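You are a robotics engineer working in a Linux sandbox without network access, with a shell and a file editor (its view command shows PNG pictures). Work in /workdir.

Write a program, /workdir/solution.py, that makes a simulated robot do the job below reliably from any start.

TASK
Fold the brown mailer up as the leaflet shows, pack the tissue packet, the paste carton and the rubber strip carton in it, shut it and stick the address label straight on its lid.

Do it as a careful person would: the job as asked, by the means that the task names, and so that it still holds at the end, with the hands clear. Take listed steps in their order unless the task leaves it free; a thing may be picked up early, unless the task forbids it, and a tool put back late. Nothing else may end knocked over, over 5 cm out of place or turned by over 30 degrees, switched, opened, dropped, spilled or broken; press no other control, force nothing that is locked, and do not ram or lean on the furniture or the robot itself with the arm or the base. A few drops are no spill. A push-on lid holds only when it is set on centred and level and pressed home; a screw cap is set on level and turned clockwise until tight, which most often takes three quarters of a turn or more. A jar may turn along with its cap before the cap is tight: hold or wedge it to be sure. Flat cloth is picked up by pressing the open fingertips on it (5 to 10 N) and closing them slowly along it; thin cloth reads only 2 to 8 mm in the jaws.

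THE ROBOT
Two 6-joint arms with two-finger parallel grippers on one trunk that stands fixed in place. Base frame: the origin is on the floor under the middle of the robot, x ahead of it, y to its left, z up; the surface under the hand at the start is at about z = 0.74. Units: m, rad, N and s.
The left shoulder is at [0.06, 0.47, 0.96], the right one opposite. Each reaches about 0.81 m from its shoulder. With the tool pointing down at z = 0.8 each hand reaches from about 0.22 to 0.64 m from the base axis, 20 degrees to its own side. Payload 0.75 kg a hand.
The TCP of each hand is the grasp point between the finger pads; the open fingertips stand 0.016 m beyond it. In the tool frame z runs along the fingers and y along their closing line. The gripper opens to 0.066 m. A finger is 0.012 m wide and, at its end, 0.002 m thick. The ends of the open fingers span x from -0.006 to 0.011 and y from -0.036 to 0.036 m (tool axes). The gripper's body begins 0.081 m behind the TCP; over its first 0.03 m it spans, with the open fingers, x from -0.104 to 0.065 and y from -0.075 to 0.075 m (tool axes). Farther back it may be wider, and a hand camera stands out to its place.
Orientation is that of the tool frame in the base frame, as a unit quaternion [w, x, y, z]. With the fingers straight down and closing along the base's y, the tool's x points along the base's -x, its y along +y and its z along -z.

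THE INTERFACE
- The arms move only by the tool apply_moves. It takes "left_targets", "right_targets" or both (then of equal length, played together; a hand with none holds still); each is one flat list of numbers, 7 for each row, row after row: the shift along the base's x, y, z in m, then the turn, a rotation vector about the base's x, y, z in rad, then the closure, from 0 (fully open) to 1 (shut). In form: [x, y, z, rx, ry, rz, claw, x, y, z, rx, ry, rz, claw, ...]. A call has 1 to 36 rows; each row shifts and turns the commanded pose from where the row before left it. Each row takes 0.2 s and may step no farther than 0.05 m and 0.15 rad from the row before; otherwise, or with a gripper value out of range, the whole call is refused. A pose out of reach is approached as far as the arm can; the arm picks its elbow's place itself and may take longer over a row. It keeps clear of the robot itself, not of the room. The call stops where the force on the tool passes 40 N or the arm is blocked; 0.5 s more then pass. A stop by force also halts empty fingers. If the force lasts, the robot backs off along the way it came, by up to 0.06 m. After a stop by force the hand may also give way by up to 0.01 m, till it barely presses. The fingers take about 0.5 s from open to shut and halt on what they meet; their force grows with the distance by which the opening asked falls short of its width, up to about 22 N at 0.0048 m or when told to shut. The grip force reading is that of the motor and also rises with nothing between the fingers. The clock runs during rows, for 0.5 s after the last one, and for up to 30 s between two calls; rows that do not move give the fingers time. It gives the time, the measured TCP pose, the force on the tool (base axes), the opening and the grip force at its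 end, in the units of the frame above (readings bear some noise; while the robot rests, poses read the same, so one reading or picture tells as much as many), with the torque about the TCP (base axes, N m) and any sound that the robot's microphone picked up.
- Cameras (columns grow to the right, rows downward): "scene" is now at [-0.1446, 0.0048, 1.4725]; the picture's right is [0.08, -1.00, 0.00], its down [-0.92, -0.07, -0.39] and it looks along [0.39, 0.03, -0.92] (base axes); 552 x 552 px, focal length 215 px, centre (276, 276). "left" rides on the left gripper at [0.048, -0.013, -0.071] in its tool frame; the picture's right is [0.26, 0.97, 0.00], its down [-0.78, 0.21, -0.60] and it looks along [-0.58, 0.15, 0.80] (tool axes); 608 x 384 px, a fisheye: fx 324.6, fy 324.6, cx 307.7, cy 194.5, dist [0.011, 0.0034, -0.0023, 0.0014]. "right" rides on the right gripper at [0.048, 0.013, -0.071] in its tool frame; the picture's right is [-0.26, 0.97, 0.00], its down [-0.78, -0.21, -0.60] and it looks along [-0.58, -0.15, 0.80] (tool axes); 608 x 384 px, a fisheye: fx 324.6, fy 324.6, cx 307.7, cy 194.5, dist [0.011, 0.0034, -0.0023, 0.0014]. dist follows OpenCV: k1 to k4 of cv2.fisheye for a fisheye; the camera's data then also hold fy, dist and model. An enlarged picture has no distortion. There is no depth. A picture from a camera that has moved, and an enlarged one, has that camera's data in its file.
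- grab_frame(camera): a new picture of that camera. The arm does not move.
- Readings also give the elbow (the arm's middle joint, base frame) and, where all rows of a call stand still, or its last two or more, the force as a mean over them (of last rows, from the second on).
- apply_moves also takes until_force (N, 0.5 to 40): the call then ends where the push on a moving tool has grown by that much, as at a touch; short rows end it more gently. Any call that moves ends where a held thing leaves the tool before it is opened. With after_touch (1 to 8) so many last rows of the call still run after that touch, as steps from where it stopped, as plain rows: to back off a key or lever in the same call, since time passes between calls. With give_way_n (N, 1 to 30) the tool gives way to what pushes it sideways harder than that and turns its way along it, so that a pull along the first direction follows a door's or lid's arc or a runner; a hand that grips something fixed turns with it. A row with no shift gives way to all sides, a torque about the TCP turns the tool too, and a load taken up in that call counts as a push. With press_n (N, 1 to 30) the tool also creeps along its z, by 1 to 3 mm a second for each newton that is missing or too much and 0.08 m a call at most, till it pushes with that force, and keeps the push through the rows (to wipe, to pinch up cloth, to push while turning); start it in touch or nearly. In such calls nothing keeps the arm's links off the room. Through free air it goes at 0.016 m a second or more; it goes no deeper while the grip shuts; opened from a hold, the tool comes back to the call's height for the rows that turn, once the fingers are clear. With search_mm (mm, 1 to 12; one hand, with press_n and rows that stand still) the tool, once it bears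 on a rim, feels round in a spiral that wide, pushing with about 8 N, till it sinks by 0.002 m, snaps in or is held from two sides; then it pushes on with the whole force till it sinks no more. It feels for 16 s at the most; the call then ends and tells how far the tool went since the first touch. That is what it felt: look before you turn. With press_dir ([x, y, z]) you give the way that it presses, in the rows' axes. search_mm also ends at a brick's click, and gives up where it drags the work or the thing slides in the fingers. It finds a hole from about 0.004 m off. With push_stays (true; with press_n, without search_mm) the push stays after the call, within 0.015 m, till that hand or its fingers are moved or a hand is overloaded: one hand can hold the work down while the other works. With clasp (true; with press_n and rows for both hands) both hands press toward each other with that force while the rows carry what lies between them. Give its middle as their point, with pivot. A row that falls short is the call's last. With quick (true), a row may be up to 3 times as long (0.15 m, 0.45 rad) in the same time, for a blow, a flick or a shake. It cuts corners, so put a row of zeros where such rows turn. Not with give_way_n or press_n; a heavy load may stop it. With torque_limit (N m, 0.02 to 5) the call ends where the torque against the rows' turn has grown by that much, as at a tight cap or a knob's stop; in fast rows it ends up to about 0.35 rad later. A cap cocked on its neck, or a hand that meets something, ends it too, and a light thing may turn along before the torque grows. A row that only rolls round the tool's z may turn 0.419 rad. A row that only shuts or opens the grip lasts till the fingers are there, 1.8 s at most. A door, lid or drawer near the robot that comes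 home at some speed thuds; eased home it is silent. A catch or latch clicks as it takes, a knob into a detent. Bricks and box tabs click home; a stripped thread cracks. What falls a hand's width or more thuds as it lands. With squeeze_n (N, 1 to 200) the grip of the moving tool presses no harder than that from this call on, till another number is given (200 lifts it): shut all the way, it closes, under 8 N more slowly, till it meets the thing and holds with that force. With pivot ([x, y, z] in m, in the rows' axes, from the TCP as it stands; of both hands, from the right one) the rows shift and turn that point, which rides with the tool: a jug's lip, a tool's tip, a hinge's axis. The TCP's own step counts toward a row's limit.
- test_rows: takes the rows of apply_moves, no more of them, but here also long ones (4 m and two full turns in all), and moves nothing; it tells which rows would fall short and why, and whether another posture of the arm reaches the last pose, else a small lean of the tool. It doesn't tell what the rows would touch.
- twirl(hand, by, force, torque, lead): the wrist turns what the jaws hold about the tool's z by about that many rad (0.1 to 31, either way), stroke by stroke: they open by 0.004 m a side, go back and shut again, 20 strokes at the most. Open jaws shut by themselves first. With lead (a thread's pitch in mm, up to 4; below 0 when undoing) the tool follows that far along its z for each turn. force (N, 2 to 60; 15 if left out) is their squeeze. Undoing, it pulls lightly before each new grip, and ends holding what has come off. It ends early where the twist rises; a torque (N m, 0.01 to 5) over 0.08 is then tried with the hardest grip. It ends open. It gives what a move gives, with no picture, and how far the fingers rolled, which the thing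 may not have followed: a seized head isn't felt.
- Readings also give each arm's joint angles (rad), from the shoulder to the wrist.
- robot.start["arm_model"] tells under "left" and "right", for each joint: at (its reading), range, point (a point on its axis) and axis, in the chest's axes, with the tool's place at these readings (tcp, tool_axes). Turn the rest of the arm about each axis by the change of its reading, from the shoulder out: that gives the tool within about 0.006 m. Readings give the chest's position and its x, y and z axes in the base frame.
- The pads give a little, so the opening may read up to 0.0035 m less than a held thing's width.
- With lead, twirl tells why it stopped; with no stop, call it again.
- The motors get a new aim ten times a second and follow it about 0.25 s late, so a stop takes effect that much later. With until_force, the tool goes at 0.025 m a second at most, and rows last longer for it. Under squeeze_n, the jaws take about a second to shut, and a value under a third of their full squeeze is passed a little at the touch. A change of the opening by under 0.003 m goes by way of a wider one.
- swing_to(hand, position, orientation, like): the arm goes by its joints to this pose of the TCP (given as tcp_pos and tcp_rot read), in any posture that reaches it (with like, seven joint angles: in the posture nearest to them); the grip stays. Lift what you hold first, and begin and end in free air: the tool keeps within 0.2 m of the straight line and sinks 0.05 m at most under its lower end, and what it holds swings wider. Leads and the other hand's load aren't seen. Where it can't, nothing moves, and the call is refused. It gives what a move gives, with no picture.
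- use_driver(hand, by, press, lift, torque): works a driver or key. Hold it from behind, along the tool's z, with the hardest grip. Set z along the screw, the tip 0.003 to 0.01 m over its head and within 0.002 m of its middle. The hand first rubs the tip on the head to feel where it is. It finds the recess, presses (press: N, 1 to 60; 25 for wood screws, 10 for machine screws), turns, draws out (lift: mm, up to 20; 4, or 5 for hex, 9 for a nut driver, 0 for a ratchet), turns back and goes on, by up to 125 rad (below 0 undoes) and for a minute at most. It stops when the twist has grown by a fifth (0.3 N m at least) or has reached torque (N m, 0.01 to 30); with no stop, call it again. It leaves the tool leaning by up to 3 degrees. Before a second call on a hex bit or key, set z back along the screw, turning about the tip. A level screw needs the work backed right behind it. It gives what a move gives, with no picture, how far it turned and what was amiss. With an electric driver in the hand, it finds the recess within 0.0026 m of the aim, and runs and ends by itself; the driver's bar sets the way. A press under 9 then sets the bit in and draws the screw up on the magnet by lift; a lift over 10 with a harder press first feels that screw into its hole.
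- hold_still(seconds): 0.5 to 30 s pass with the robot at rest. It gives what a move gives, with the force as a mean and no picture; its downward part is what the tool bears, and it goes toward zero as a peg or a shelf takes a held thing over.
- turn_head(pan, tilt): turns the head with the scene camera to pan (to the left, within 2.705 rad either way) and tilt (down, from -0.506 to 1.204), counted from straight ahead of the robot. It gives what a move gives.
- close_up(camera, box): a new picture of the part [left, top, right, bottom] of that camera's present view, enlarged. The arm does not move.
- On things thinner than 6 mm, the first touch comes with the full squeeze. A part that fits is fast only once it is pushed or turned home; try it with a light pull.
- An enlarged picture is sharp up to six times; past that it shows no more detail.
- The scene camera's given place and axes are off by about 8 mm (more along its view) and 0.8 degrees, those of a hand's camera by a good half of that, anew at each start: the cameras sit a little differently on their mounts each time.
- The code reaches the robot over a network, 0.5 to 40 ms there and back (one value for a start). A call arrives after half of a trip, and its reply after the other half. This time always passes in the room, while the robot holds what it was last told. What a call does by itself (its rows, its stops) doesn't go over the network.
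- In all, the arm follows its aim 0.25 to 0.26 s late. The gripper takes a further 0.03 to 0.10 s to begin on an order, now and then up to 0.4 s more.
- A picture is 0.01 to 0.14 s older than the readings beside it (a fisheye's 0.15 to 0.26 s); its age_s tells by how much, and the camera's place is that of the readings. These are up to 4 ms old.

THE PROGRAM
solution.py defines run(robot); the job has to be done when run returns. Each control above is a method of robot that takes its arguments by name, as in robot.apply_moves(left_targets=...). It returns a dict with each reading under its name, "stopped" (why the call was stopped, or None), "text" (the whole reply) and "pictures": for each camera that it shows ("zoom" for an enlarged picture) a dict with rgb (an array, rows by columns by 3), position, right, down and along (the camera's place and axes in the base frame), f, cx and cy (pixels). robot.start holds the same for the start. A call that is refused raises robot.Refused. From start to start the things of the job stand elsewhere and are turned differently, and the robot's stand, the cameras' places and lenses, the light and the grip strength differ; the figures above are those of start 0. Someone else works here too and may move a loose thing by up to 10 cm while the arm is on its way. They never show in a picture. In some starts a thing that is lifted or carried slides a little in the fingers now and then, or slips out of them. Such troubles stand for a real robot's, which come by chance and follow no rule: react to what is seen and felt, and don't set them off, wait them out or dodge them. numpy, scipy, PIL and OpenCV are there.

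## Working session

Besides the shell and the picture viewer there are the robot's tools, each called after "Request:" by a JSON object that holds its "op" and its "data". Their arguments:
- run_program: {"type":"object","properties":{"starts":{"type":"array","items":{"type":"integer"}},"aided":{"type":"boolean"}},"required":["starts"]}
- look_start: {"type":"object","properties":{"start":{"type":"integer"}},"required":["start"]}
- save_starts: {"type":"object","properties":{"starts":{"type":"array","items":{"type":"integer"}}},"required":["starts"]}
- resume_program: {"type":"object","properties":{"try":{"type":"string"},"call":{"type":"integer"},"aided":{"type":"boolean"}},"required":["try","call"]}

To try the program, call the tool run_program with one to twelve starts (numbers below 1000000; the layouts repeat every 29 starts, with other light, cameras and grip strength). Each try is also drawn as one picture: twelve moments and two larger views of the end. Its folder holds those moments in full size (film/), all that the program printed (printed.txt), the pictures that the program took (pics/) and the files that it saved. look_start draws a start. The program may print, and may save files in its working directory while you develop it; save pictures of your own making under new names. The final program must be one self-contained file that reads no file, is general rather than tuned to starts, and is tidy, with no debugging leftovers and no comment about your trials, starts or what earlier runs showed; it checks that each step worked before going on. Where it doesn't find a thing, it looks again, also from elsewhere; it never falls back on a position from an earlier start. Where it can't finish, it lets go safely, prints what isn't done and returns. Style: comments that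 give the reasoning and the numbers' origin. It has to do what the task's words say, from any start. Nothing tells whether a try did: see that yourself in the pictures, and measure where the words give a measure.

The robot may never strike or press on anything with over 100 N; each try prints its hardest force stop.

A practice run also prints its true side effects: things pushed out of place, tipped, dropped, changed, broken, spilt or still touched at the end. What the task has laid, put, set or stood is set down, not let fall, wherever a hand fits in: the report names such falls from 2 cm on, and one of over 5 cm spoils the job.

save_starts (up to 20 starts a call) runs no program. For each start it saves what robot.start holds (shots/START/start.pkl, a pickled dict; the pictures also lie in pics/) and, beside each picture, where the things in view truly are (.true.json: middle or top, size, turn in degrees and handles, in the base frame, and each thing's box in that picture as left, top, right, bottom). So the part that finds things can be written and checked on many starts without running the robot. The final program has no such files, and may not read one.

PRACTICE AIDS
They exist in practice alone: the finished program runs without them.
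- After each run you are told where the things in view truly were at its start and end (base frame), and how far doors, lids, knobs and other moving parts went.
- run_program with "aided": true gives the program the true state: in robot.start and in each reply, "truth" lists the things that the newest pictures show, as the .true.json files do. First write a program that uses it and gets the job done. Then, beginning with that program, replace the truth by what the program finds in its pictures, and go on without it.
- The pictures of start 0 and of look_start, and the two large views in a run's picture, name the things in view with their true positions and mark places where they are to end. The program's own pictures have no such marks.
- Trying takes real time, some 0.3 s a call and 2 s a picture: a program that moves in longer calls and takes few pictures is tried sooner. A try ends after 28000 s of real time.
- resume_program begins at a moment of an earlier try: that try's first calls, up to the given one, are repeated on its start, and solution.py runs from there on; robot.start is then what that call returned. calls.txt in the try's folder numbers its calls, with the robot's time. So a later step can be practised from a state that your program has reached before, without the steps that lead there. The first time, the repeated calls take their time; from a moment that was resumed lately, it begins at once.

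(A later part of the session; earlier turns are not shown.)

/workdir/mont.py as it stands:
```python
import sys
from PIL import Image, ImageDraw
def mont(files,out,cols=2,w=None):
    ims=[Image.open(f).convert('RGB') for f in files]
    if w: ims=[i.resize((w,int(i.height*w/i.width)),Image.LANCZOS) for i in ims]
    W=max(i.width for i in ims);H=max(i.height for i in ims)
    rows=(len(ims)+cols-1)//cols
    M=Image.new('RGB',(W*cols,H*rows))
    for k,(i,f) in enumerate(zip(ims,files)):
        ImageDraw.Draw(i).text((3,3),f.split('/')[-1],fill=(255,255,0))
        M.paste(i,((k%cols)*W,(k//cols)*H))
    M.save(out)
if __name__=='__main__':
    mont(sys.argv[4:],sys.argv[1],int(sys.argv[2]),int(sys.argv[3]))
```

View /workdir/my/a.png

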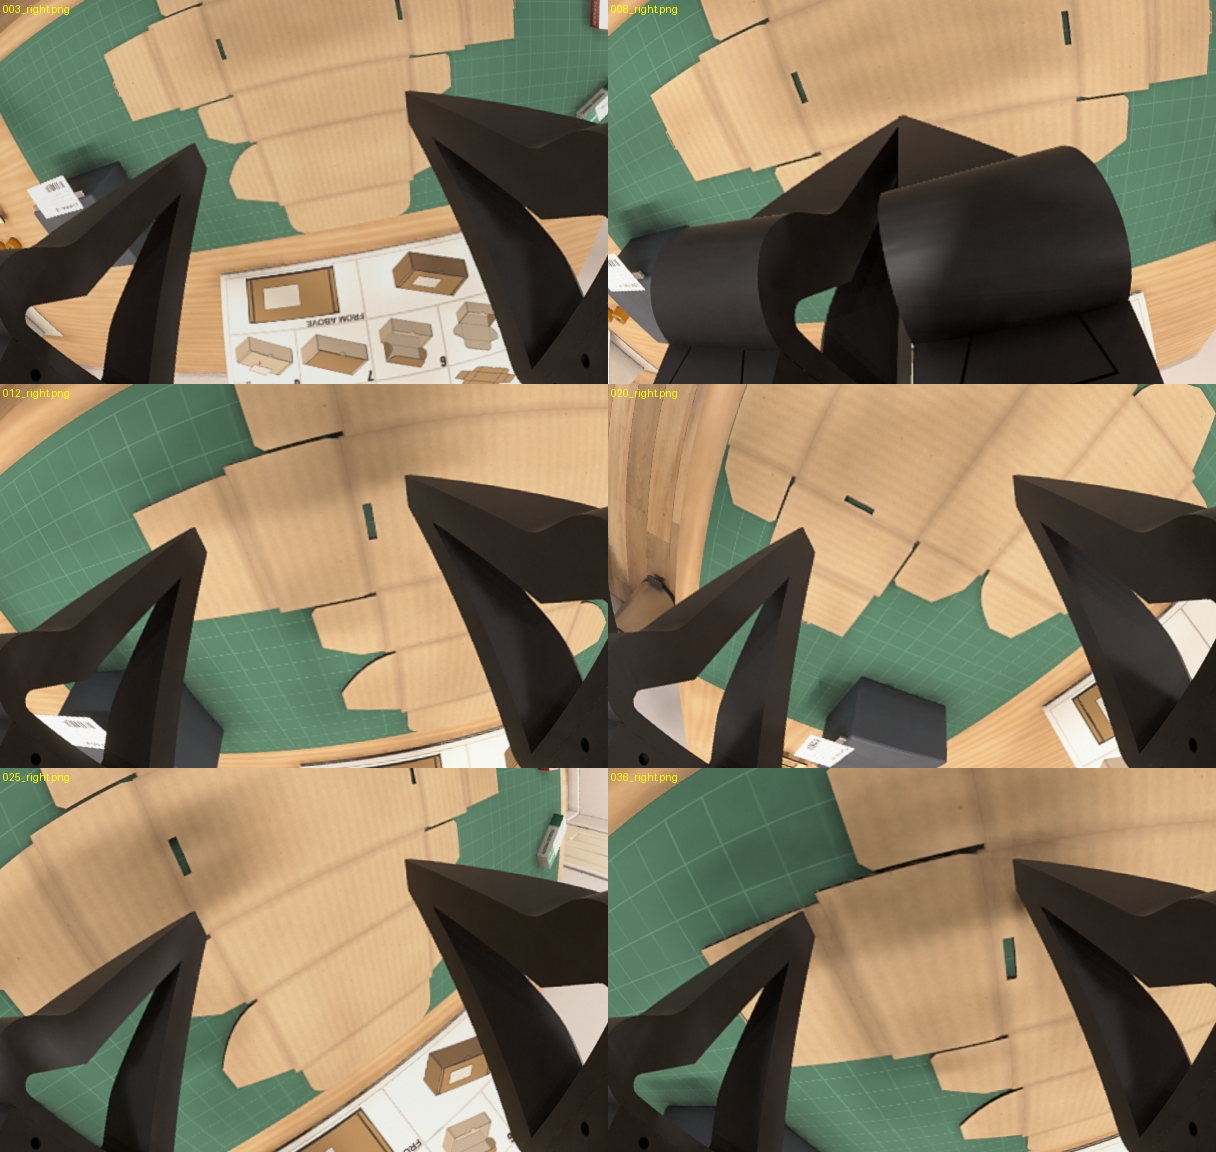

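```bash
cd /workdir; cat > /tmp/rect.py <<'E'
import json,numpy as np,cv2
from PIL import Image
def load(p):
    c=json.load(open(p+'.json')); c['rgb']=np.array(Image.open(p+'.png').convert('RGB')); return c
def proj(c,P):
    R=np.array([c['right'],c['down'],c['along']]); Q=(P-np.array(c['position']))@R.T
    if 'dist' in c:
        r=np.hypot(Q[...,0],Q[...,1]); th=np.arctan2(r,Q[...,2]); k=c['dist']; t2=th*th
        s=th*(1+t2*(k[0]+t2*(k[1]+t2*(k[2]+t2*k[3]))))/np.maximum(r,1e-9)
    else: s=1/Q[...,2]
    return np.stack([c['f']*s*Q[...,0]+c['cx'],c.get('fy',c['f'])*s*Q[...,1]+c['cy']],-1)
if __name__=='__main__':
    c=load('runs/003_start0/pics/007_zoom'); print({k:v for k,v in c.items() if k!='rgb'})
    S=2.5
    X,Y=np.meshgrid(np.arange(280,-40,-1/S),np.arange(240,-240,-1/S),indexing='ij')
    P=np.stack([X/1000+0.244,Y/1000+0.014,0*X+0.7515],-1)
    uv=proj(c,P).astype(np.float32)
    im=cv2.remap(c['rgb'],uv[...,0],uv[...,1],cv2.INTER_CUBIC)
    Image.fromarray(im).save('my/a.png')
E
python3 /tmp/rect.py
```

```text
{'position': [-0.1446, 0.0048, 1.4725], 'right': [0.0761, -0.9971, 0.0], 'down': [-0.9162, -0.07, -0.3945], 'along': [0.3933, 0.03, -0.9189], 'f': 913.5, 'cx': 259.0, 'cy': 439.5, 'age_s': 0.024}
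```

View /workdir/my/a.png

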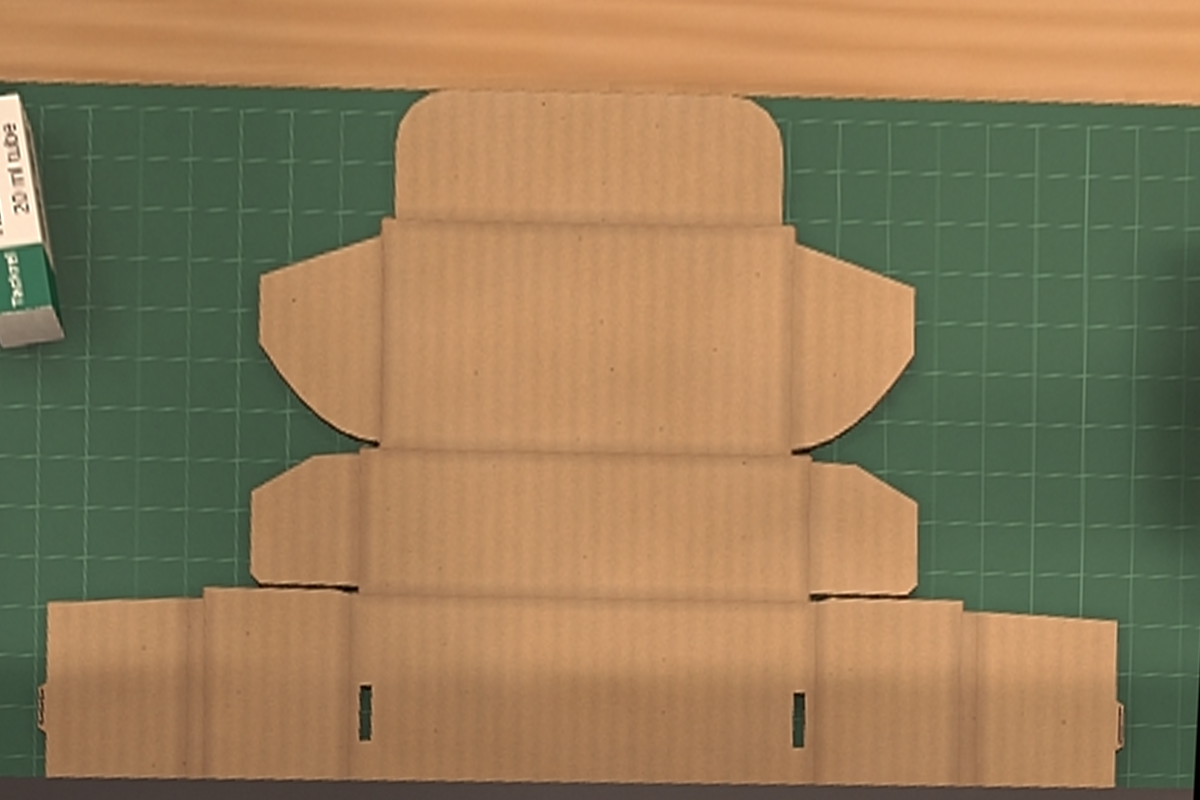

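```bash
cd /workdir; mkdir -p dev; cat > dev/vis0.py <<'E'
import json,numpy as np,cv2
from PIL import Image
from scipy.spatial.transform import Rotation as Ro
from scipy.optimize import least_squares
from scipy.ndimage import map_coordinates
def load(p):
    c=json.load(open(p+'.json')); c['rgb']=np.array(Image.open(p+'.png').convert('RGB')); return c
def campose(c):
    R=np.array([c['right'],c['down'],c['along']]).T
    return np.array(c['position'],float),Ro.from_matrix(R).as_matrix()
def projc(c,Q):
    if 'dist' in c:
        r=np.hypot(Q[...,0],Q[...,1]); th=np.arctan2(r,Q[...,2]); k=c['dist']; t2=th*th
        s=th*(1+t2*(k[0]+t2*(k[1]+t2*(k[2]+t2*k[3]))))/np.maximum(r,1e-9)
    else: s=1/Q[...,2]
    return np.stack([c['f']*s*Q[...,0]+c['cx']-0.5,c.get('fy',c['f'])*s*Q[...,1]+c['cy']-0.5],-1)
def proj(c,P,pose=None):
    p,R=pose or campose(c); return projc(c,(P-p)@R)
HALF=[(-104.6,12),(-104.6,90),(-103,90),(-102,108),(-87,133),(-54,133),(-50.5,128),(-50.5,90),None,(-48,93),(-48,151),(-44,151),(-42,214),(-10,214),None,(10,214),(42,214),(44,151),(48,151),(48,93),None,(50.5,90),(50.5,128),(54,133),(87,133),(102,108),(103,90),None,
 (110,92),(116,104),(130,119),(148,131),(174,131),(190,82),None,(197,77.5),(228,77.5),(240,73),(248,64),None,(250,55),(250,0),None,(-11,84.5),(11,84.5),None,(11,89),(-11,89)]
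def samples(step=3.,half=HALF):
    P=[];N=[]
    for a,b in zip(half,half[1:]):
        if a is None or b is None: continue
        a=np.array(a,float);b=np.array(b,float);L=np.linalg.norm(b-a)
        if L<6: continue
        n=max(1,int((L-4)/step)); t=(b-a)/L
        for s in np.linspace(2.5,L-2.5,n):
            P.append(a+t*s);N.append([-t[1],t[0]])
    P=np.array(P);N=np.array(N)
    return np.r_[P,P*[1,-1]]/1000,np.r_[N,N*[1,-1]]
def cardness(rgb):
    f=rgb.astype(np.float32); return (f[...,0]-f[...,1])/(f[...,0]+f[...,1]+30)
def fit(c,centre,yaw=0,pose=None,ranges=(25,15,8,4,3,3),draw=None,half=HALF,z=0.7515):
    P2,N2=samples(half=half); Rz=Ro.from_euler('z',yaw).as_matrix()
    P=np.c_[P2,0*P2[:,0]]@Rz.T+[centre[0],centre[1],z]; N=np.c_[N2,0*P2[:,0]]@Rz.T
    p,R=pose or campose(c); p0,R0=p.copy(),R.copy()
    img=c['rgb'].astype(np.float32); C=cv2.GaussianBlur(cardness(c['rgb']),(0,0),0.8); Rd=cv2.GaussianBlur(img[...,0],(0,0),0.7); G=cv2.GaussianBlur(img[...,1],(0,0),0.7)
    H,W=C.shape
    for rg in ranges:
        uv=proj(c,P,(p,R)); T=np.cross(N,[0,0,1.]); t=proj(c,P+T*1e-4,(p,R))-uv; t/=np.linalg.norm(t,axis=1)[:,None]
        n=np.c_[t[:,1],-t[:,0]]; sg=np.sign(((proj(c,P+N*1e-4,(p,R))-uv)*n).sum(1)); n*=sg[:,None]
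        s=np.arange(-rg-3,rg+3.01,0.5); Q=uv[:,None]+n[:,None]*s[None,:,None]
        ok=(Q[...,0].min(1)>1)&(Q[...,0].max(1)<W-2)&(Q[...,1].min(1)>1)&(Q[...,1].max(1)<H-2)
        g=lambda I:map_coordinates(I,[Q[...,1],Q[...,0]],order=1)
        cc=g(C);rr=g(Rd)
        d=(rr[:,5:-7]-rr[:,7:-5])*(cc[:,:-12]>0.06)*(cc[:,12:]<-0.04)
        k=d.argmax(1); ok&=d.max(1)>6
        i=np.arange(len(k)); km=np.clip(k,1,d.shape[1]-2); a,b,e=d[i,km-1],d[i,km],d[i,km+1]
        off=s[6:-6][km]+0.5*np.clip(0.5*(a-e)/np.minimum(a-2*b+e,-1e-6),-1,1)
        tgt=uv+n*off[:,None]
        def res(x):
            Rn=Ro.from_rotvec(x[3:]).as_matrix()@R
            return np.r_[((proj(c,P[ok],(p+x[:3],Rn))-tgt[ok])*n[ok]).sum(1),(p+x[:3]-p0)/0.03,Ro.from_matrix(Rn@R0.T).as_rotvec()/0.15]
        o=least_squares(res,np.zeros(6),loss='cauchy',f_scale=max(0.7,rg/4),x_scale=[.01]*3+[.05]*3)
        p=p+o.x[:3];R=Ro.from_rotvec(o.x[3:]).as_matrix()@R
    if draw:
        im=cv2.resize(c['rgb'],None,fx=2,fy=2); 
        for q,k in zip(proj(c,P,(p,R)),ok): cv2.circle(im,tuple(int(v) for v in (q+.25)*2),1,(0,0,255) if k else (255,0,0),-1)
        Image.fromarray(im).save(draw)
    return p,R,int(ok.sum()),float(np.median(abs(o.fun[:-6]))),(P[ok],N[ok],tgt[ok],n[ok],np.nonzero(ok)[0])
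E
cat > /tmp/t.py <<'E'
import sys; sys.path.insert(0,'dev')
from vis0 import *
import pickle
np.set_printoptions(precision=2,suppress=True,linewidth=200)
log=pickle.load(open('runs/004_start2/log.pkl','rb'))
print(log[0].keys(), log[0]['truth'].keys() if isinstance(log[0]['truth'],dict) else log[0]['truth'][:2])
for k,r in enumerate(log[:-1]):
    c=r['pictures']['right']; p0,R0=campose(c)
    p,R,n,e,_=fit(c,(0.398,-0.025),ranges=(40,30,20,12,8,4,3,3),draw=f'my/f{k}.png')
    dR=R@R0.T
    tcp=np.array(r['right_tcp_pos']); t2=p+dR@(tcp-p0)
    print(k,n,'%.2f'%e,'dcam',(p-p0)*1000,'drot',np.degrees(Ro.from_matrix(dR).as_rotvec()),'dtcp',(t2-tcp)*1000,r['right_joint angles'])
E
python3 /tmp/t.py; python3 mont.py my/a.png 2 700 my/f0.png my/f4.png my/f9.png my/f14.png
```

```text
dict_keys(['stopped', 'text', 'taken', 'truth', 'pictures']) [{'name': 'brown mailer', 'centre': [0.398, -0.025, 0.75], 'size': [0.186, 0.095, 0.003], 'yaw': -90.0, 'tilt': 0, 'foot_top_z': [0.749, 0.752]}, {'name': 'tissue packet', 'centre': [0.637, 0.312, 0.757], 'size': [0.12, 0.03, 0.016], 'yaw': 42.0, 'tilt': 0, 'foot_top_z': [0.749, 0.765]}]Traceback (most recent call last):
  File "/tmp/t.py", line 11, in <module>
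    tcp=np.array(r['right_tcp_pos']); t2=p+dR@(tcp-p0)
                 ~^^^^^^^^^^^^^^^^^
KeyError: 'right_tcp_pos'
Traceback (most recent call last):
  File "/workdir/mont.py", line 14, in <module>
    mont(sys.argv[4:],sys.argv[1],int(sys.argv[2]),int(sys.argv[3]))
    ~~~~^^^^^^^^^^^^^^^^^^^^^^^^^^^^^^^^^^^^^^^^^^^^^^^^^^^^^^^^^^^^
  File "/workdir/mont.py", line 4, in mont
    ims=[Image.open(f).convert('RGB') for f in files]
         ~~~~~~~~~~^^^
FileNotFoundError: [Errno 2] No such file or directory: 'my/f4.png'
```

View /workdir/my/a.png

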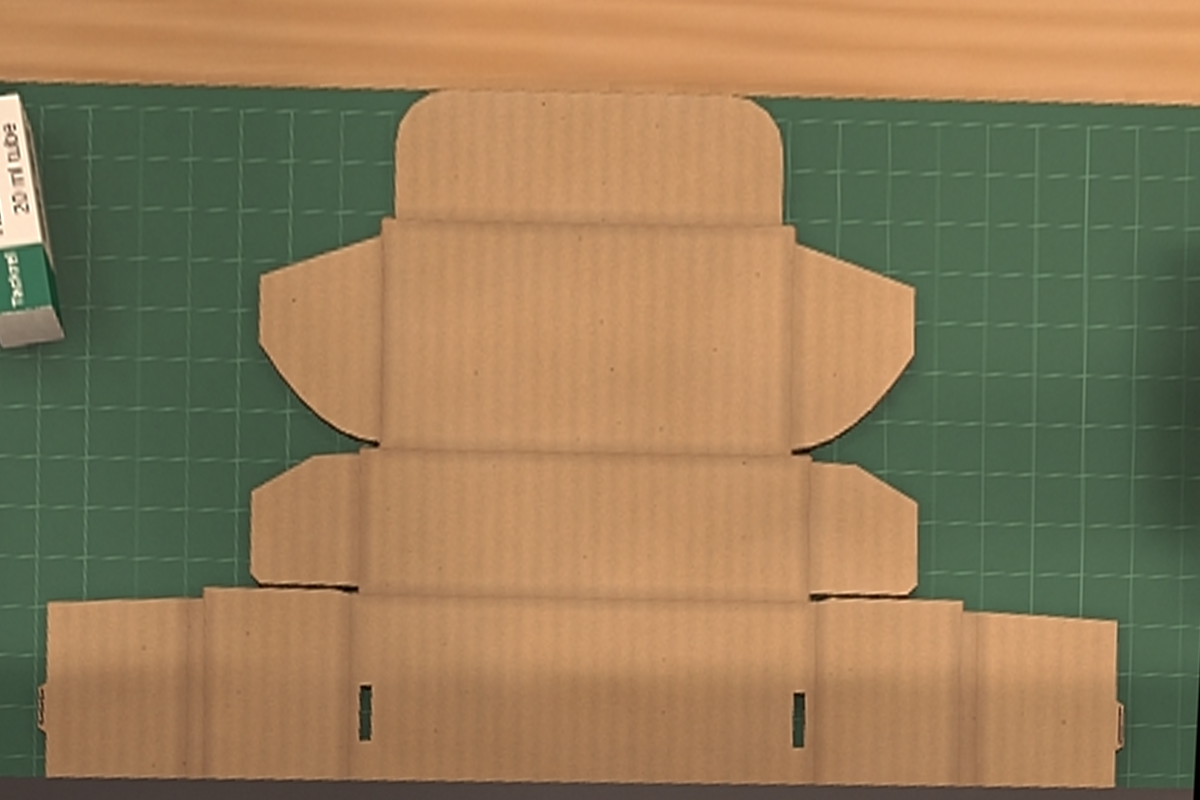

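```bash
cd /workdir; rm -f my/a.png; cat > /tmp/t.py <<'E'
import sys; sys.path.insert(0,'dev')
from vis0 import *
import pickle
np.set_printoptions(precision=2,suppress=True,linewidth=200)
log=pickle.load(open('runs/004_start2/log.pkl','rb'))
print(log[0]['text'],log[0]['taken'])
Rc=Ro.from_matrix(np.array([[-0.26,0.97,0],[-0.78,-0.21,-0.6],[-0.58,-0.15,0.8]]).T).as_matrix()
for k,r in enumerate(log[:-1]):
    c=r['pictures']['right']; p0,R0=campose(c)
    p,R,n,e,_=fit(c,(0.398,-0.025),ranges=(40,30,20,12,8,4,3,3),draw=f'my/f{k}.png')
    dR=R@R0.T; Rt=R0@Rc.T
    tcp=p0-Rt@[0.048,0.013,-0.071]; t2=p+dR@(tcp-p0)
    print(k,n,'%.2f'%e,'dcam',(p-p0)*1000,'drot',np.degrees(Ro.from_matrix(dR).as_rotvec()),'dtcp',(t2-tcp)*1000,tcp)
E
python3 /tmp/t.py; python3 mont.py my/a.png 2 600 my/f0.png my/f4.png my/f9.png my/f14.png
```

```text
taken 
0 217 0.24 dcam [ 5.39 -2.34  2.76] drot [0.82 0.87 1.22] dtcp [ 4.55 -0.31  1.87] [ 0.41 -0.03  0.99]
1 195 0.24 dcam [ 5.75 -0.82  3.47] drot [0.94 1.   0.48] dtcp [4.61 0.75 2.44] [ 0.41 -0.04  0.87]
2 156 0.29 dcam [ 6.63 -1.11  3.44] drot [1.02 1.22 0.49] dtcp [5.21 0.57 2.23] [ 0.41 -0.04  0.87]
3 156 0.27 dcam [ 4.14 -1.01  3.41] drot [0.91 0.79 0.94] dtcp [3.35 0.9  2.57] [ 0.46 -0.03  0.89]
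4 165 0.27 dcam [5.4  0.11 1.8 ] drot [ 0.9   0.67 -0.15] dtcp [4.52 1.12 1.04] [ 0.36 -0.14  0.83]
5 190 0.26 dcam [ 6.99 -0.58  4.76] drot [0.7  1.31 0.79] dtcp [5.53 0.95 3.53] [0.36 0.05 0.84]
6 172 0.20 dcam [3.09 2.69 2.18] drot [1.26 0.6  0.3 ] dtcp [2.21 4.5  2.3 ] [ 0.41 -0.05  0.88]
7 154 0.20 dcam [ 4.21 -4.04  2.82] drot [0.78 1.19 0.46] dtcp [ 3.11 -2.88  1.71] [ 0.41 -0.05  0.88]
8 117 0.26 dcam [-1.33 -5.23 -0.19] drot [0.42 1.08 0.76] dtcp [-1.97 -4.9  -0.31] [ 0.41 -0.05  0.89]
9 152 0.29 dcam [ 6.99 -1.24  2.62] drot [ 0.96 -0.16 -0.45] dtcp [ 7.36 -0.47  3.15] [ 0.41 -0.1   0.85]
10 171 0.21 dcam [ 7.66 -1.86  2.96] drot [ 0.86 -0.5  -0.96] dtcp [ 8.87 -1.78  3.99] [ 0.41 -0.1   0.86]
11 179 0.32 dcam [ 4.57 -0.74  2.47] drot [ 1.96 -0.03  0.64] dtcp [4.7  2.34 2.22] [ 0.46 -0.1   0.86]
12 188 0.20 dcam [ 4.53 -1.39  2.92] drot [ 0.18  0.88 -0.37] dtcp [ 3.78 -1.73  1.75] [ 0.36 -0.1   0.88]
13 196 0.23 dcam [ 5.58 -0.81  3.53] drot [0.84 0.91 0.31] dtcp [4.5  0.49 2.62] [ 0.39 -0.05  0.89]
14 138 0.35 dcam [ 6.09 -0.23  1.87] drot [ 0.96  0.53 -0.38] dtcp [5.37 0.64 1.26] [ 0.36 -0.15  0.78]
```

View /workdir/my/a.png

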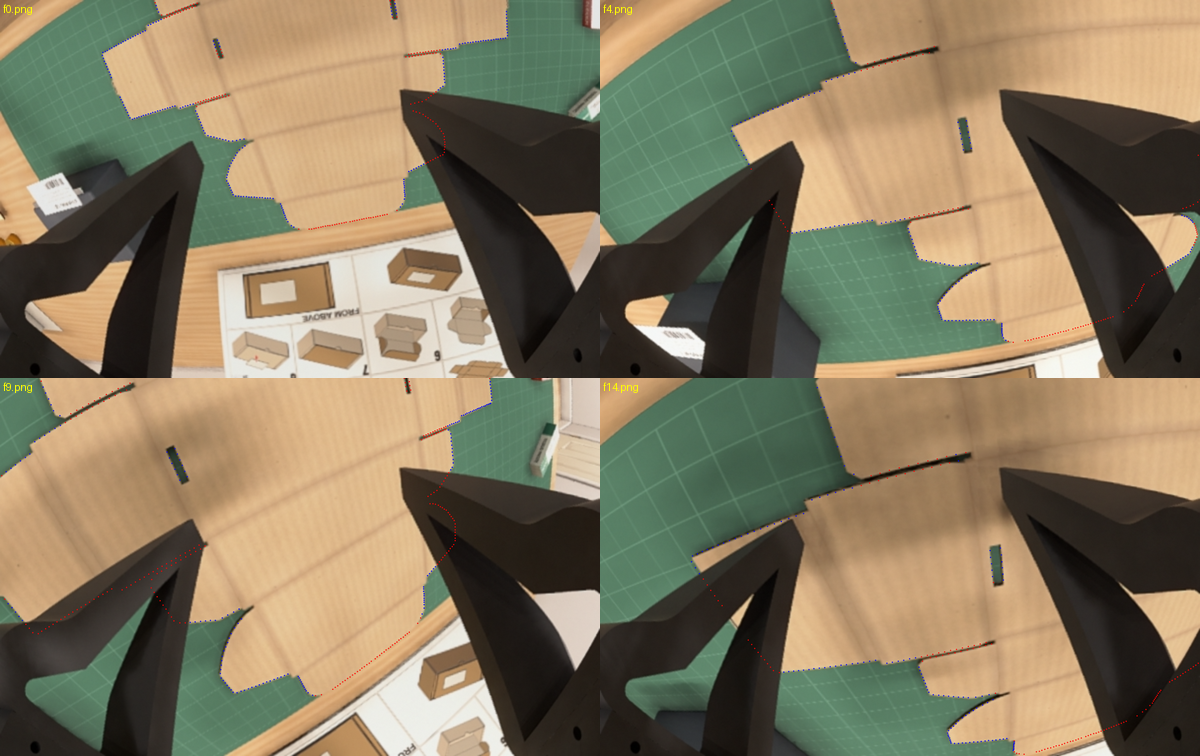

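```bash
cd /workdir; cat > dev/kin0.py <<'E'
import numpy as np
from scipy.spatial.transform import Rotation as Ro
def Rx(a): c,s=np.cos(a),np.sin(a); return np.array([[1,0,0],[0,c,-s],[0,s,c]])
def Ry(a): c,s=np.cos(a),np.sin(a); return np.array([[c,0,s],[0,1,0],[-s,0,c]])
def Rz(a): c,s=np.cos(a),np.sin(a); return np.array([[c,-s,0],[s,c,0],[0,0,1]])
def rvec(R): return Ro.from_matrix(R).as_rotvec()
def rmat(v): return Ro.from_rotvec(v).as_matrix()
def quat(q): return Ro.from_quat([q[1],q[2],q[3],q[0]]).as_matrix()
DOWN=np.diag([-1.,1,-1]); D=np.radians
LU,LF,LT=np.hypot(.06,.3),0.3,0.1997; AU=np.arctan2(.06,.3)
TOOL=np.array([[0,0,1.],[0,1,0],[-1,0,0]])
def sh(side): return np.array([0.06,0.47*side,0.96])
def fk(side,q,full=False):
    """q: waist, shoulder, elbow, forearm roll, wrist pitch, wrist roll in right-handed sense"""
    S=sh(side); R1=Rz(q[0]); E=S+R1@Ry(q[1])@[.06,0,.3]; R3=R1@Ry(q[1]+q[2]-np.pi/2); W=E+R3[:,0]*LF
    R4=R3@Rx(q[3]); R5=R4@Ry(q[4]); R6=R5@Rx(q[5]); p=W+R6[:,0]*LT
    if not full: return p,R6@TOOL
    ax=np.array([[0,0,1.],R1[:,1],R1[:,1],R3[:,0],R4[:,1],R5[:,0]]); pt=np.array([S,S,E,W,W,W])
    return p,R6@TOOL,np.r_[np.cross(ax,p-pt).T,ax.T],ax,pt
def ik(side,p,R,near=None):
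    w=p-R[:,2]*LT-sh(side); q1=np.arctan2(w[1],w[0]); r=np.hypot(w[0],w[1]); d=np.hypot(r,w[2])
    if d>LU+LF-1e-4: return None
    a=np.arctan2(r,w[2])-np.arccos((LU*LU+d*d-LF*LF)/(2*LU*d)); b=np.pi-np.arccos((LU*LU+LF*LF-d*d)/(2*LU*LF))
    q2=a-AU; q3=b+AU
    M=(Rz(q1)@Ry(q2+q3-np.pi/2)).T@R@TOOL.T
    q5=np.arccos(np.clip(M[0,0],-1,1)); q4=np.arctan2(M[1,0],-M[2,0]); q6=np.arctan2(M[0,1],M[0,2])
    wrap=lambda x:(x+np.pi)%(2*np.pi)-np.pi
    A=np.array([q1,q2,q3,q4,q5,q6]); B=np.array([q1,q2,q3,wrap(q4+np.pi),-q5,wrap(q6+np.pi)])
    if near is None: return A
    return A if abs(A-near).sum()<=abs(B-near).sum() else B
def qread(side,j):
    j=np.array(j)[[0,1,3,4,5,6]]; return j*([-1,1,1,-1,1,-1] if side>0 else 1)
SIDE={'left':1,'right':-1}
E
cat > /tmp/t.py <<'E'
import sys,pickle; sys.path.insert(0,'dev')
from kin0 import *
np.set_printoptions(precision=2,suppress=True,linewidth=200)
for s in range(0,29,4):
    r=pickle.load(open(f'shots/{s}/start.pkl','rb'))
    for h,sd in SIDE.items():
        q=qread(sd,r['arm_model'][h]['at']); p,R=fk(sd,q)
        print(h,(p-r[h+'_tcp_pos'])*1000,np.degrees(rvec(R@quat(r[h+'_tcp_rot']).T)),(ik(sd,p,R)-q))
E
python3 /tmp/t.py
```

```text
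left [ 0.57 -0.15  0.11] [-0.05  0.01 -0.05] [-0. -0. -0. -0.  0.  0.]
right [ 0.04  0.17 -0.37] [-0.05  0.04  0.04] [ 0.  0.  0. -0.  0. -0.]
left [ 0.3  -0.42 -0.13] [-0.01  0.05 -0.05] [ 0. -0. -0.  0.  0.  0.]
right [0.25 0.36 0.  ] [-0.01 -0.05  0.  ] [ 0. -0. -0. -0.  0.  0.]
left [ 0.29 -0.15 -0.03] [0.01 0.05 0.01] [-0. -0.  0. -0.  0.  0.]
right [0.04 0.42 0.06] [-0.08 -0.03 -0.02] [ 0.  0.  0. -0. -0.  0.]
left [ 0.33 -0.5  -0.11] [ 0.08 -0.04 -0.11] [ 0.  0. -0.  0.  0.  0.]
right [-0.05  0.38 -0.24] [-0.04 -0.04 -0.04] [ 0.  0. -0.  0.  0.  0.]
left [ 0.35 -0.55 -0.16] [ 0.    0.16 -0.02] [ 0. -0.  0.  0.  0.  0.]
right [ 0.15  0.38 -0.08] [-0.02  0.09  0.01] [ 0.  0. -0.  0.  0.  0.]
left [ 0.34 -0.09 -0.18] [ 0.02  0.03 -0.03] [-0. -0.  0. -0.  0. -0.]
right [ 0.14  0.01 -0.24] [0.01 0.12 0.03] [ 0.  0. -0. -0.  0.  0.]
left [-0.02 -0.2   0.09] [ 0.05  0.15 -0.04] [ 0. -0. -0. -0.  0.  0.]
right [ 0.17  0.23 -0.23] [-0.05  0.14 -0.01] [ 0. -0. -0. -0.  0. -0.]
left [ 0.2  -0.35  0.1 ] [-0.06 -0.06 -0.06] [ 0.  0.  0.  0. -0.  0.]
right [ 0.18  0.41 -0.28] [-0.06  0.13  0.06] [ 0.  0. -0. -0. -0.  0.]
```

```bash
cd /workdir
cat > solution.py <<'E'
import sys; sys.path.insert(0,'/workdir/dev')
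from kin0 import *
import pickle
np.set_printoptions(precision=1,suppress=True,linewidth=200)
def run(robot):
    r=robot.start
    cmd={h:[np.array(r[h+'_tcp_pos']),quat(r[h+'_tcp_rot'])] for h in SIDE}
    T={t['name']:t for t in r['truth']}
    c=np.array(T['brown mailer']['centre'])
    log=[]
    def go(h,p,R,g=0,extra=2,v=0.03):
        p0,R0=cmd[h]; d=np.array(p)-p0; rv=rvec(R@R0.T)
        n=int(max(1,np.ceil(np.linalg.norm(d)/v),np.ceil(np.linalg.norm(rv)/0.12)))
        for k in range(1,n+1):
            q=ik(SIDE[h],p0+d*k/n,rmat(rv*k/n)@R0)
            if q is None or q[2]<0.45: print('skip',h,p); return None
        rows=(list(d/n)+list(rv/n)+[g])*n+[0,0,0,0,0,0,g]*extra
        r=robot.apply_moves(**{h+'_targets':[float(x) for x in rows]})
        cmd[h]=[np.array(p),R]
        log.append(dict(h=h,p=np.array(p),R=R,r={k:v for k,v in r.items() if k not in('truth','text')}))
        if r['stopped']: print(r['stopped'])
        return r
    rng=np.random.default_rng(1)
    for h,s in SIDE.items(): go(h,[0.33,0.3*s,0.98],DOWN)
    for h,s in SIDE.items():
        for k in range(22):
            while True:
                R=Rx(D(-s*rng.uniform(-5,50)))@Ry(D(rng.uniform(-30,25)))@Rz(D(rng.uniform(-95,95)))@DOWN
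                p=c+[rng.uniform(-0.03,0.08),s*rng.uniform(0.0,0.13),rng.uniform(0.09,0.15)]
                q=ik(s,p,R)
                if q is not None and q[2]>0.5 and abs(q[4])>0.3 and abs(q[4])<2.0 and abs(q[3])<2 and abs(q[5])<2.6: break
            if go(h,p,R) is None: continue
            log[-1]['pic']=robot.grab_frame(camera=h)['pictures'][h]
            if k%4==0:
                for j in range(4):
                    go(h,p+rng.normal(size=3)*0.004,R,v=0.004)
                log[-1]['pic']=robot.grab_frame(camera=h)['pictures'][h]
        go(h,c+[0.0,s*0.1,0.12],DOWN)
        for g in (0,0.4,0.7):
            go(h,c+[0.0,s*0.1,0.12],DOWN,g,extra=4)
            log[-1]['pic']=robot.grab_frame(camera=h)['pictures'][h]
            log[-1]['zoom']=robot.close_up(camera=h,box=[150,60,450,220])['pictures']['zoom']
        go(h,[0.33,0.3*s,0.98],DOWN)
    pickle.dump((c,log),open('log.pkl','wb'))
E
```

```text
(no output)
```

Request:
{"op": "run_program", "data": {"starts": [13,21], "aided": true}}

```text
start 13: the program ran to its end; ended at 235 s after 172 calls; force stops 0; side effects: none; picture: runs/005_start13/film.png
truly, at the start (base frame, m): brown mailer middle [0.341, -0.026, 0.75], turned -90.0 degrees; tissue packet middle [0.413, 0.273, 0.757], turned 120.0 degrees; brown mailer inside top [0.345, -0.026, 0.752], turned -90.0 degrees; paste carton middle [0.302, 0.379, 0.758], turned -155.0 degrees; rubber strip carton middle [0.531, 0.151, 0.757], turned -98.0 degrees; address label middle [0.411, -0.346, 0.824], turned -90.0 degrees; brown mailer right outer wall middle [0.34, -0.148, 0.75], turned to 0.0 degrees (shut 90.0, open 0.0); brown mailer right back ear middle [0.415, -0.137, 0.75], turned to 0.0 degrees (shut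 90.0, open 0.0); brown mailer right wall top middle [0.339, -0.181, 0.75], turned to -0.0 degrees (shut 90.0, open 0.0); brown mailer right front ear middle [0.265, -0.136, 0.75], turned to -0.0 degrees (shut 90.0, open 0.0); brown mailer back wall middle [0.417, -0.026, 0.75], turned to -0.0 degrees (shut 90.0, open 0.0); brown mailer front wall middle [0.264, -0.025, 0.75], turned to 0.0 degrees (shut 90.0, open 0.0); packing board middle [0.413, -0.026, 0.744], turned -90.0 degrees; brown mailer right inner wall middle [0.339, -0.212, 0.75], turned to -0.0 degrees (shut 90.0, open 0.0); brown mailer left inner wall middle [0.342, 0.16, 0.75], turned to -0.0 degrees (shut 90.0, open 0.0); brown mailer left wall top middle [0.342, 0.129, 0.75], turned to -0.0 degrees (shut 90.0, open 0.0)
truly, at the end (base frame, m): brown mailer middle [0.341, -0.026, 0.75], turned -90.0 degrees; tissue packet middle [0.413, 0.273, 0.757], turned 120.0 degrees; brown mailer inside top [0.345, -0.026, 0.752], turned -90.0 degrees; paste carton middle [0.302, 0.379, 0.758], turned -155.0 degrees; rubber strip carton middle [0.531, 0.151, 0.757], turned -98.0 degrees; address label middle [0.411, -0.346, 0.824], turned -90.0 degrees; label feeder middle [0.471, -0.347, 0.786], turned -90.0 degrees; brown mailer right inner wall middle [0.339, -0.212, 0.75], turned to -0.0 degrees (shut 90.0, open 0.0); brown mailer right wall top middle [0.339, -0.181, 0.75], turned to -0.0 degrees (shut 90.0, open 0.0); brown mailer left inner wall middle [0.342, 0.16, 0.75], turned to -0.0 degrees (shut 90.0, open 0.0); brown mailer right outer wall middle [0.34, -0.148, 0.75], turned to 0.0 degrees (shut 90.0, open 0.0); brown mailer left wall top middle [0.342, 0.129, 0.75], turned to -0.0 degrees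 (shut 90.0, open 0.0); brown mailer right front ear middle [0.265, -0.136, 0.75], turned to -0.0 degrees (shut 90.0, open 0.0); brown mailer right back ear middle [0.415, -0.137, 0.75], turned to 0.0 degrees (shut 90.0, open 0.0); brown mailer left outer wall middle [0.342, 0.097, 0.75], turned to 0.0 degrees (shut 90.0, open 0.0); brown mailer left front ear middle [0.266, 0.085, 0.75], turned to -0.0 degrees (shut 90.0, open 0.0)
truly, parts that move: brown mailer right outer wall turns from 90 (shut) to 0 (open) degrees: 0 at the start, 0 to 0 on the way, 0 at the end; brown mailer right back ear turns from 90 (shut) to 0 (open) degrees: 0 at the start, 0 to 0 on the way, 0 at the end; brown mailer right wall top turns from 90 (shut) to 0 (open) degrees: -0 at the start, -0 to -0 on the way, -0 at the end; brown mailer right front ear turns from 90 (shut) to 0 (open) degrees: -0 at the start, -0 to -0 on the way, -0 at the end; brown mailer back wall turns from 90 (shut) to 0 (open) degrees: -0 at the start, -0 to -0 on the way, -0 at the end; brown mailer front wall turns from 90 (shut) to 0 (open) degrees: 0 at the start, 0 to 0 on the way, 0 at the end; brown mailer right inner wall turns from 90 (shut) to 0 (open) degrees: -0 at the start, -0 to -0 on the way, -0 at the end; brown mailer left inner wall turns from 90 (shut) to 0 (open) degrees: -0 at the start, -0 to -0 on the way, -0 at the end

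start 21: the program ran to its end; ended at 231 s after 172 calls; force stops 0; side effects: none; picture: runs/005_start21/film.png
truly, at the start (base frame, m): brown mailer middle [0.345, -0.03, 0.75], turned -90.0 degrees; tissue packet middle [0.484, 0.399, 0.757], turned 36.0 degrees; brown mailer inside top [0.349, -0.03, 0.752], turned -90.0 degrees; paste carton middle [0.35, 0.373, 0.758], turned 174.0 degrees; rubber strip carton middle [0.54, 0.191, 0.757], turned 76.0 degrees; address label middle [0.42, -0.35, 0.824], turned -90.0 degrees; brown mailer back wall middle [0.422, -0.03, 0.75], turned to -0.0 degrees (shut 90.0, open 0.0); brown mailer front wall middle [0.269, -0.031, 0.75], turned to 0.0 degrees (shut 90.0, open 0.0); packing board middle [0.417, -0.03, 0.744], turned -90.0 degrees; brown mailer right outer wall middle [0.346, -0.153, 0.75], turned to 0.0 degrees (shut 90.0, open 0.0); brown mailer right back ear middle [0.421, -0.14, 0.75], turned to 0.0 degrees (shut 90.0, open 0.0); brown mailer right front ear middle [0.271, -0.141, 0.75], turned to -0.0 degrees (shut 90.0, open 0.0); brown mailer right wall top middle [0.346, -0.185, 0.75], turned to -0.0 degrees (shut 90.0, open 0.0); brown mailer left outer wall middle [0.345, 0.092, 0.75], turned to 0.0 degrees (shut 90.0, open 0.0); brown mailer left back ear middle [0.42, 0.081, 0.75], turned to 0.0 degrees (shut 90.0, open 0.0); brown mailer lid middle [0.497, -0.029, 0.75], turned to -0.0 degrees (shut 90.0, open 0.0)
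truly, at the end (base frame, m): brown mailer middle [0.345, -0.03, 0.75], turned -90.0 degrees; tissue packet middle [0.484, 0.399, 0.757], turned 36.0 degrees; brown mailer inside top [0.349, -0.03, 0.752], turned -90.0 degrees; paste carton middle [0.35, 0.373, 0.758], turned 174.0 degrees; rubber strip carton middle [0.54, 0.191, 0.757], turned 76.0 degrees; address label middle [0.42, -0.35, 0.824], turned -90.0 degrees; brown mailer right inner wall middle [0.346, -0.217, 0.75], turned to -0.0 degrees (shut 90.0, open 0.0); label feeder middle [0.48, -0.349, 0.786], turned -90.0 degrees; brown mailer right wall top middle [0.346, -0.185, 0.75], turned to -0.0 degrees (shut 90.0, open 0.0); brown mailer left inner wall middle [0.344, 0.156, 0.75], turned to -0.0 degrees (shut 90.0, open 0.0); brown mailer right outer wall middle [0.346, -0.153, 0.75], turned to 0.0 degrees (shut 90.0, open 0.0); brown mailer right front ear middle [0.271, -0.141, 0.75], turned to -0.0 degrees (shut 90.0, open 0.0); brown mailer left wall top middle [0.345, 0.125, 0.75], turned to -0.0 degrees (shut 90.0, open 0.0); brown mailer right back ear middle [0.421, -0.14, 0.75], turned to 0.0 degrees (shut 90.0, open 0.0); brown mailer left outer wall middle [0.345, 0.092, 0.75], turned to 0.0 degrees (shut 90.0, open 0.0); brown mailer left front ear middle [0.27, 0.08, 0.75], turned to -0.0 degrees (shut 90.0, open 0.0)
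truly, parts that move: brown mailer back wall turns from 90 (shut) to 0 (open) degrees: -0 at the start, -0 to -0 on the way, -0 at the end; brown mailer front wall turns from 90 (shut) to 0 (open) degrees: 0 at the start, 0 to 0 on the way, 0 at the end; brown mailer right outer wall turns from 90 (shut) to 0 (open) degrees: 0 at the start, 0 to 0 on the way, 0 at the end; brown mailer right back ear turns from 90 (shut) to 0 (open) degrees: 0 at the start, 0 to 0 on the way, 0 at the end; brown mailer right front ear turns from 90 (shut) to 0 (open) degrees: -0 at the start, -0 to -0 on the way, -0 at the end; brown mailer right wall top turns from 90 (shut) to 0 (open) degrees: -0 at the start, -0 to -0 on the way, -0 at the end; brown mailer left outer wall turns from 90 (shut) to 0 (open) degrees: 0 at the start, 0 to 0 on the way, 0 at the end; brown mailer left back ear turns from 90 (shut) to 0 (open) degrees: 0 at the start, 0 to 0 on the way, 0 at the end
```

```bash
cd /workdir; cat runs/005_start13/printed.txt; cat > /tmp/t.py <<'E'
import sys,pickle; sys.path.insert(0,'dev')
from kin0 import *
np.set_printoptions(precision=3,suppress=True,linewidth=200)
for run in('005_start13','005_start21'):
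  c,log=pickle.load(open(f'runs/{run}/log.pkl','rb'))
  for h,s in SIDE.items():
    rows=[];qp=None
    for e in log:
        if e['h']!=h: continue
        r=e['r']; q=qread(s,r[h+'_joint angles']); qc=ik(s,e['p'],e['R'],q)
        J=fk(s,q,True)[2]; w=np.r_[r[h+'_mean force'],r[h+'_moment']]
        if qp is not None: rows.append(np.r_[qc-q,J.T@w,q-qp,q,(np.array(r[h+'_tcp_pos'])-e['p'])])
        qp=q
    A=np.array(rows)
    print(run,h)
    if run.endswith('13') and s<0:
        for a in A[:22]: print((a[:6]*1000).round(0),a[6:12].round(2),a[12:18].round(2),(a[24:]*1000).round(1))
    for j in range(6):
        X=np.c_[A[:,j],np.ones(len(A))]; k=np.linalg.lstsq(X,A[:,6+j],rcond=None)[0]
        print(' j',j,'k',k,'res',np.std(X@k-A[:,6+j]).round(3),'lag+',np.percentile(A[A[:,12+j]>0.03,j],[10,50,90])*1000,'lag-',np.percentile(A[A[:,12+j]<-0.03,j],[10,50,90])*1000)
E
python3 /tmp/t.py
```

```text
005_start13 left
 j 0 k [39.059 -0.116] res 1.168 lag+ [ 3.266  5.789 10.221] lag- [-7.177 -1.986  4.897]
 j 1 k [9.623 1.23 ] res 1.339 lag+ [-9.403  8.408 14.654] lag- [-34.704 -26.532 -16.077]
 j 2 k [-243.737   -2.038] res 2.804 lag+ [-14.431  -0.869   7.876] lag- [-25.957 -22.322  -4.364]
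 j 3 k [3.181 0.029] res 0.322 lag+ [-31.274 -11.436  17.87 ] lag- [-22.238   5.843  26.524]
 j 4 k [31.951 -0.26 ] res 2.603 lag+ [-4.925 10.642 21.652] lag- [-2.318  6.463 18.091]
 j 5 k [-0.382 -0.   ] res 0.051 lag+ [-21.138   0.243   6.643] lag- [-3.608  3.209 33.213]
005_start13 right
[ -6.  15. -14.  19.  -8. -11.] [-0.23  1.24  4.45  0.04  2.78  0.02] [ 0.33  0.74 -0.64 -0.01 -0.18  1.51] [-2.3 -3.9  4.1]
[ -4.  11.   0.  19. -17. -10.] [-0.22 -2.24 -2.19 -0.   -0.56  0.01] [ 0.    0.    0.01  0.   -0.01  0.  ] [-0.5 -2.7  5.8]
[-10.  12.  -9.  19.  -9. -17.] [0.32 1.04 3.95 0.18 2.47 0.03] [-0.01  0.    0.    0.    0.   -0.  ] [-3.2 -2.2  3.7]
[ -4.  15. -12.  19.  -9. -10.] [-0.41  1.47  4.98 -0.04  3.13 -0.  ] [ 0.    0.01 -0.03  0.    0.02  0.  ] [-1.6 -3.4  4.6]
[ -3.  -9.   2.  18. -16. -10.] [-0.07 -1.49 -3.56  0.04 -1.98  0.  ] [ 0.01  0.    0.02  0.   -0.    0.02] [-1.6 -3.8 -4.4]
[ -7. -30.   3.  24. -20. -15.] [ 0.36  0.15 -4.71 -0.12 -3.38 -0.02] [ 0.07 -0.03  0.08 -0.17 -0.07  0.31] [ -3.   -6.1 -14.7]
[  6. -13.  -8. -36.   1.  34.] [ 0.88  1.48 -3.12 -0.19 -1.87 -0.04] [-0.03 -0.2   0.46 -0.27 -0.52 -1.87] [ -4.8  -4.8 -10.5]
[-12.  17.  -3.  31.  -8. -22.] [ 0.35 -1.77 -0.35  0.07  0.62 -0.09] [-0.06  0.19 -0.45  0.8   0.46  1.29] [-2.7 -1.   6.5]
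[ -2.   2. -15.  -1.   4.  -4.] [ 0.43 -1.53 -3.14  0.26 -1.51  0.1 ] [-0.01  0.02 -0.01 -0.37 -0.04 -0.81] [-3.5 -1.5 -2.6]
[  2.  12. -12.  -1.   2.   4.] [-0.32 -1.99 -2.53 -0.05 -0.92  0.02] [ 0.    0.    0.01 -0.   -0.02  0.  ] [-0.4 -2.7  3.3]
[  0.   2. -12.  -1.   2.   2.] [-0.2  -1.3  -3.1  -0.02 -1.55  0.03] [ 0.    0.    0.01  0.   -0.    0.  ] [-2.  -3.1 -1.9]
[ -3.  -3. -25.   1.   9.  -5.] [0.43 2.83 3.06 0.19 0.99 0.03] [-0.   -0.   -0.01  0.    0.02 -0.  ] [-5.3 -4.4 -8.6]
[ -0. -13. -13.   1.   3.  -1.] [ 0.1  -0.35 -4.12  0.04 -2.66  0.02] [ 0.    0.    0.01  0.   -0.01  0.  ] [ -3.4  -4.3 -10.2]
[  9. -19.   1.  49. -14. -42.] [-0.54  2.56 -2.    0.16 -0.92 -0.11] [ 0.03 -0.25  0.67  1.83 -0.62 -2.57] [-1.1 -3.6 -9.6]
[ -1.   9. -27. -13.   8.   7.] [ 0.54  1.98  2.82 -0.26  0.87  0.04] [-0.13 -0.07 -0.29 -1.34  0.47  2.04] [-6.1 -3.3 -2.6]
[ -7.  18.  -4.  27.  -4. -22.] [ 1.43  0.62  3.98 -0.47  2.49 -0.05] [-0.03  0.17 -0.24  0.    0.34  1.47] [-1.5 -2.4  5.9]
[  9. -32.  27. -35. -48.  34.] [ 0.13  0.53 -4.14  0.07 -2.71  0.01] [ 0.12  0.04  0.06 -0.44 -0.28 -2.59] [-2.9 -2.6 -9.6]
[ 12. -33.  28. -36. -49.  38.] [-0.19  0.6  -4.15  0.04 -2.7   0.05] [ 0.   -0.01  0.01  0.   -0.01  0.  ] [-1.6 -3.6 -9. ]
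[ 13. -23.  23. -38. -47.  43.] [-0.24 -0.07 -3.8   0.04 -2.24  0.02] [ 0.01  0.    0.01  0.   -0.02  0.  ] [-1.6 -3.4 -5.1]
[ 10.  -8.  18. -32. -42.  34.] [ 0.32  2.1   3.53  0.    1.46 -0.03] [-0.02 -0.   -0.03  0.    0.02 -0.01] [-2.2 -2.4 -0.5]
[ 13. -31.  26. -36. -46.  41.] [-0.42  0.27 -4.12 -0.05 -2.64  0.01] [ 0.01  0.    0.02  0.   -0.01  0.01] [-1.8 -3.6 -8.9]
[ -2. -12.   1.  14.  -5. -18.] [-1.09  0.67 -3.85  0.34 -2.59 -0.14] [-0.2  -0.13  0.15  0.58  0.18  1.69] [-1.8 -2.2 -5.5]
 j 0 k [-23.794   0.266] res 0.693 lag+ [-5.974  7.662 12.974] lag- [-6.94   4.334 11.839]
 j 1 k [-25.855   0.623] res 1.286 lag+ [ 7.391 16.303 23.313] lag- [-29.83  -18.205 -10.437]
 j 2 k [-125.616   -0.21 ] res 2.863 lag+ [-4.079  4.286 21.157] lag- [-19.144  -9.042   1.476]
 j 3 k [-0.259 -0.053] res 0.229 lag+ [-15.49   13.644  53.898] lag- [-35.04  -15.164   1.617]
 j 4 k [38.115  0.481] res 1.925 lag+ [-11.828  -5.357   2.506] lag- [-42.576 -13.913  -0.244]
 j 5 k [ 0.489 -0.022] res 0.05 lag+ [-21.37   -5.659  17.581] lag- [-44.663   9.029  33.64 ]
005_start21 left
 j 0 k [16.906 -0.223] res 1.253 lag+ [-0.282  5.255  7.544] lag- [-7.41  -0.677  3.665]
 j 1 k [11.462  1.01 ] res 1.488 lag+ [-11.18    7.684  15.512] lag- [-34.553 -22.735 -16.077]
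 j 2 k [-226.84    -2.913] res 2.883 lag+ [-16.16   -2.023   5.342] lag- [-42.957 -24.022  -9.666]
 j 3 k [8.229 0.064] res 0.398 lag+ [-24.763  -6.519  12.995] lag- [-23.135  -5.052  15.943]
 j 4 k [92.154 -0.842] res 2.683 lag+ [ 1.09  16.484 24.072] lag- [-7.219  8.187 23.756]
 j 5 k [-0.675 -0.01 ] res 0.059 lag+ [-22.986  -5.152  14.729] lag- [-5.114  6.959 26.007]
005_start21 right
 j 0 k [-27.231   0.343] res 0.793 lag+ [-4.449 11.961 15.982] lag- [-3.546  5.938 14.204]
 j 1 k [-10.498   0.663] res 1.385 lag+ [ 6.666 20.887 22.256] lag- [-22.308 -12.205  -0.247]
 j 2 k [-136.333   -0.063] res 3.146 lag+ [-3.125  8.553 26.111] lag- [-20.468  -9.896   0.114]
 j 3 k [-0.634 -0.067] res 0.287 lag+ [-22.699  14.475  62.609] lag- [-34.358 -14.704  23.328]
 j 4 k [40.622  0.594] res 2.125 lag+ [-12.225  -5.463   6.832] lag- [-51.956 -18.842  -4.219]
 j 5 k [ 0.527 -0.015] res 0.047 lag+ [-26.93   -5.319  20.882] lag- [-57.003  16.15   37.939]
```

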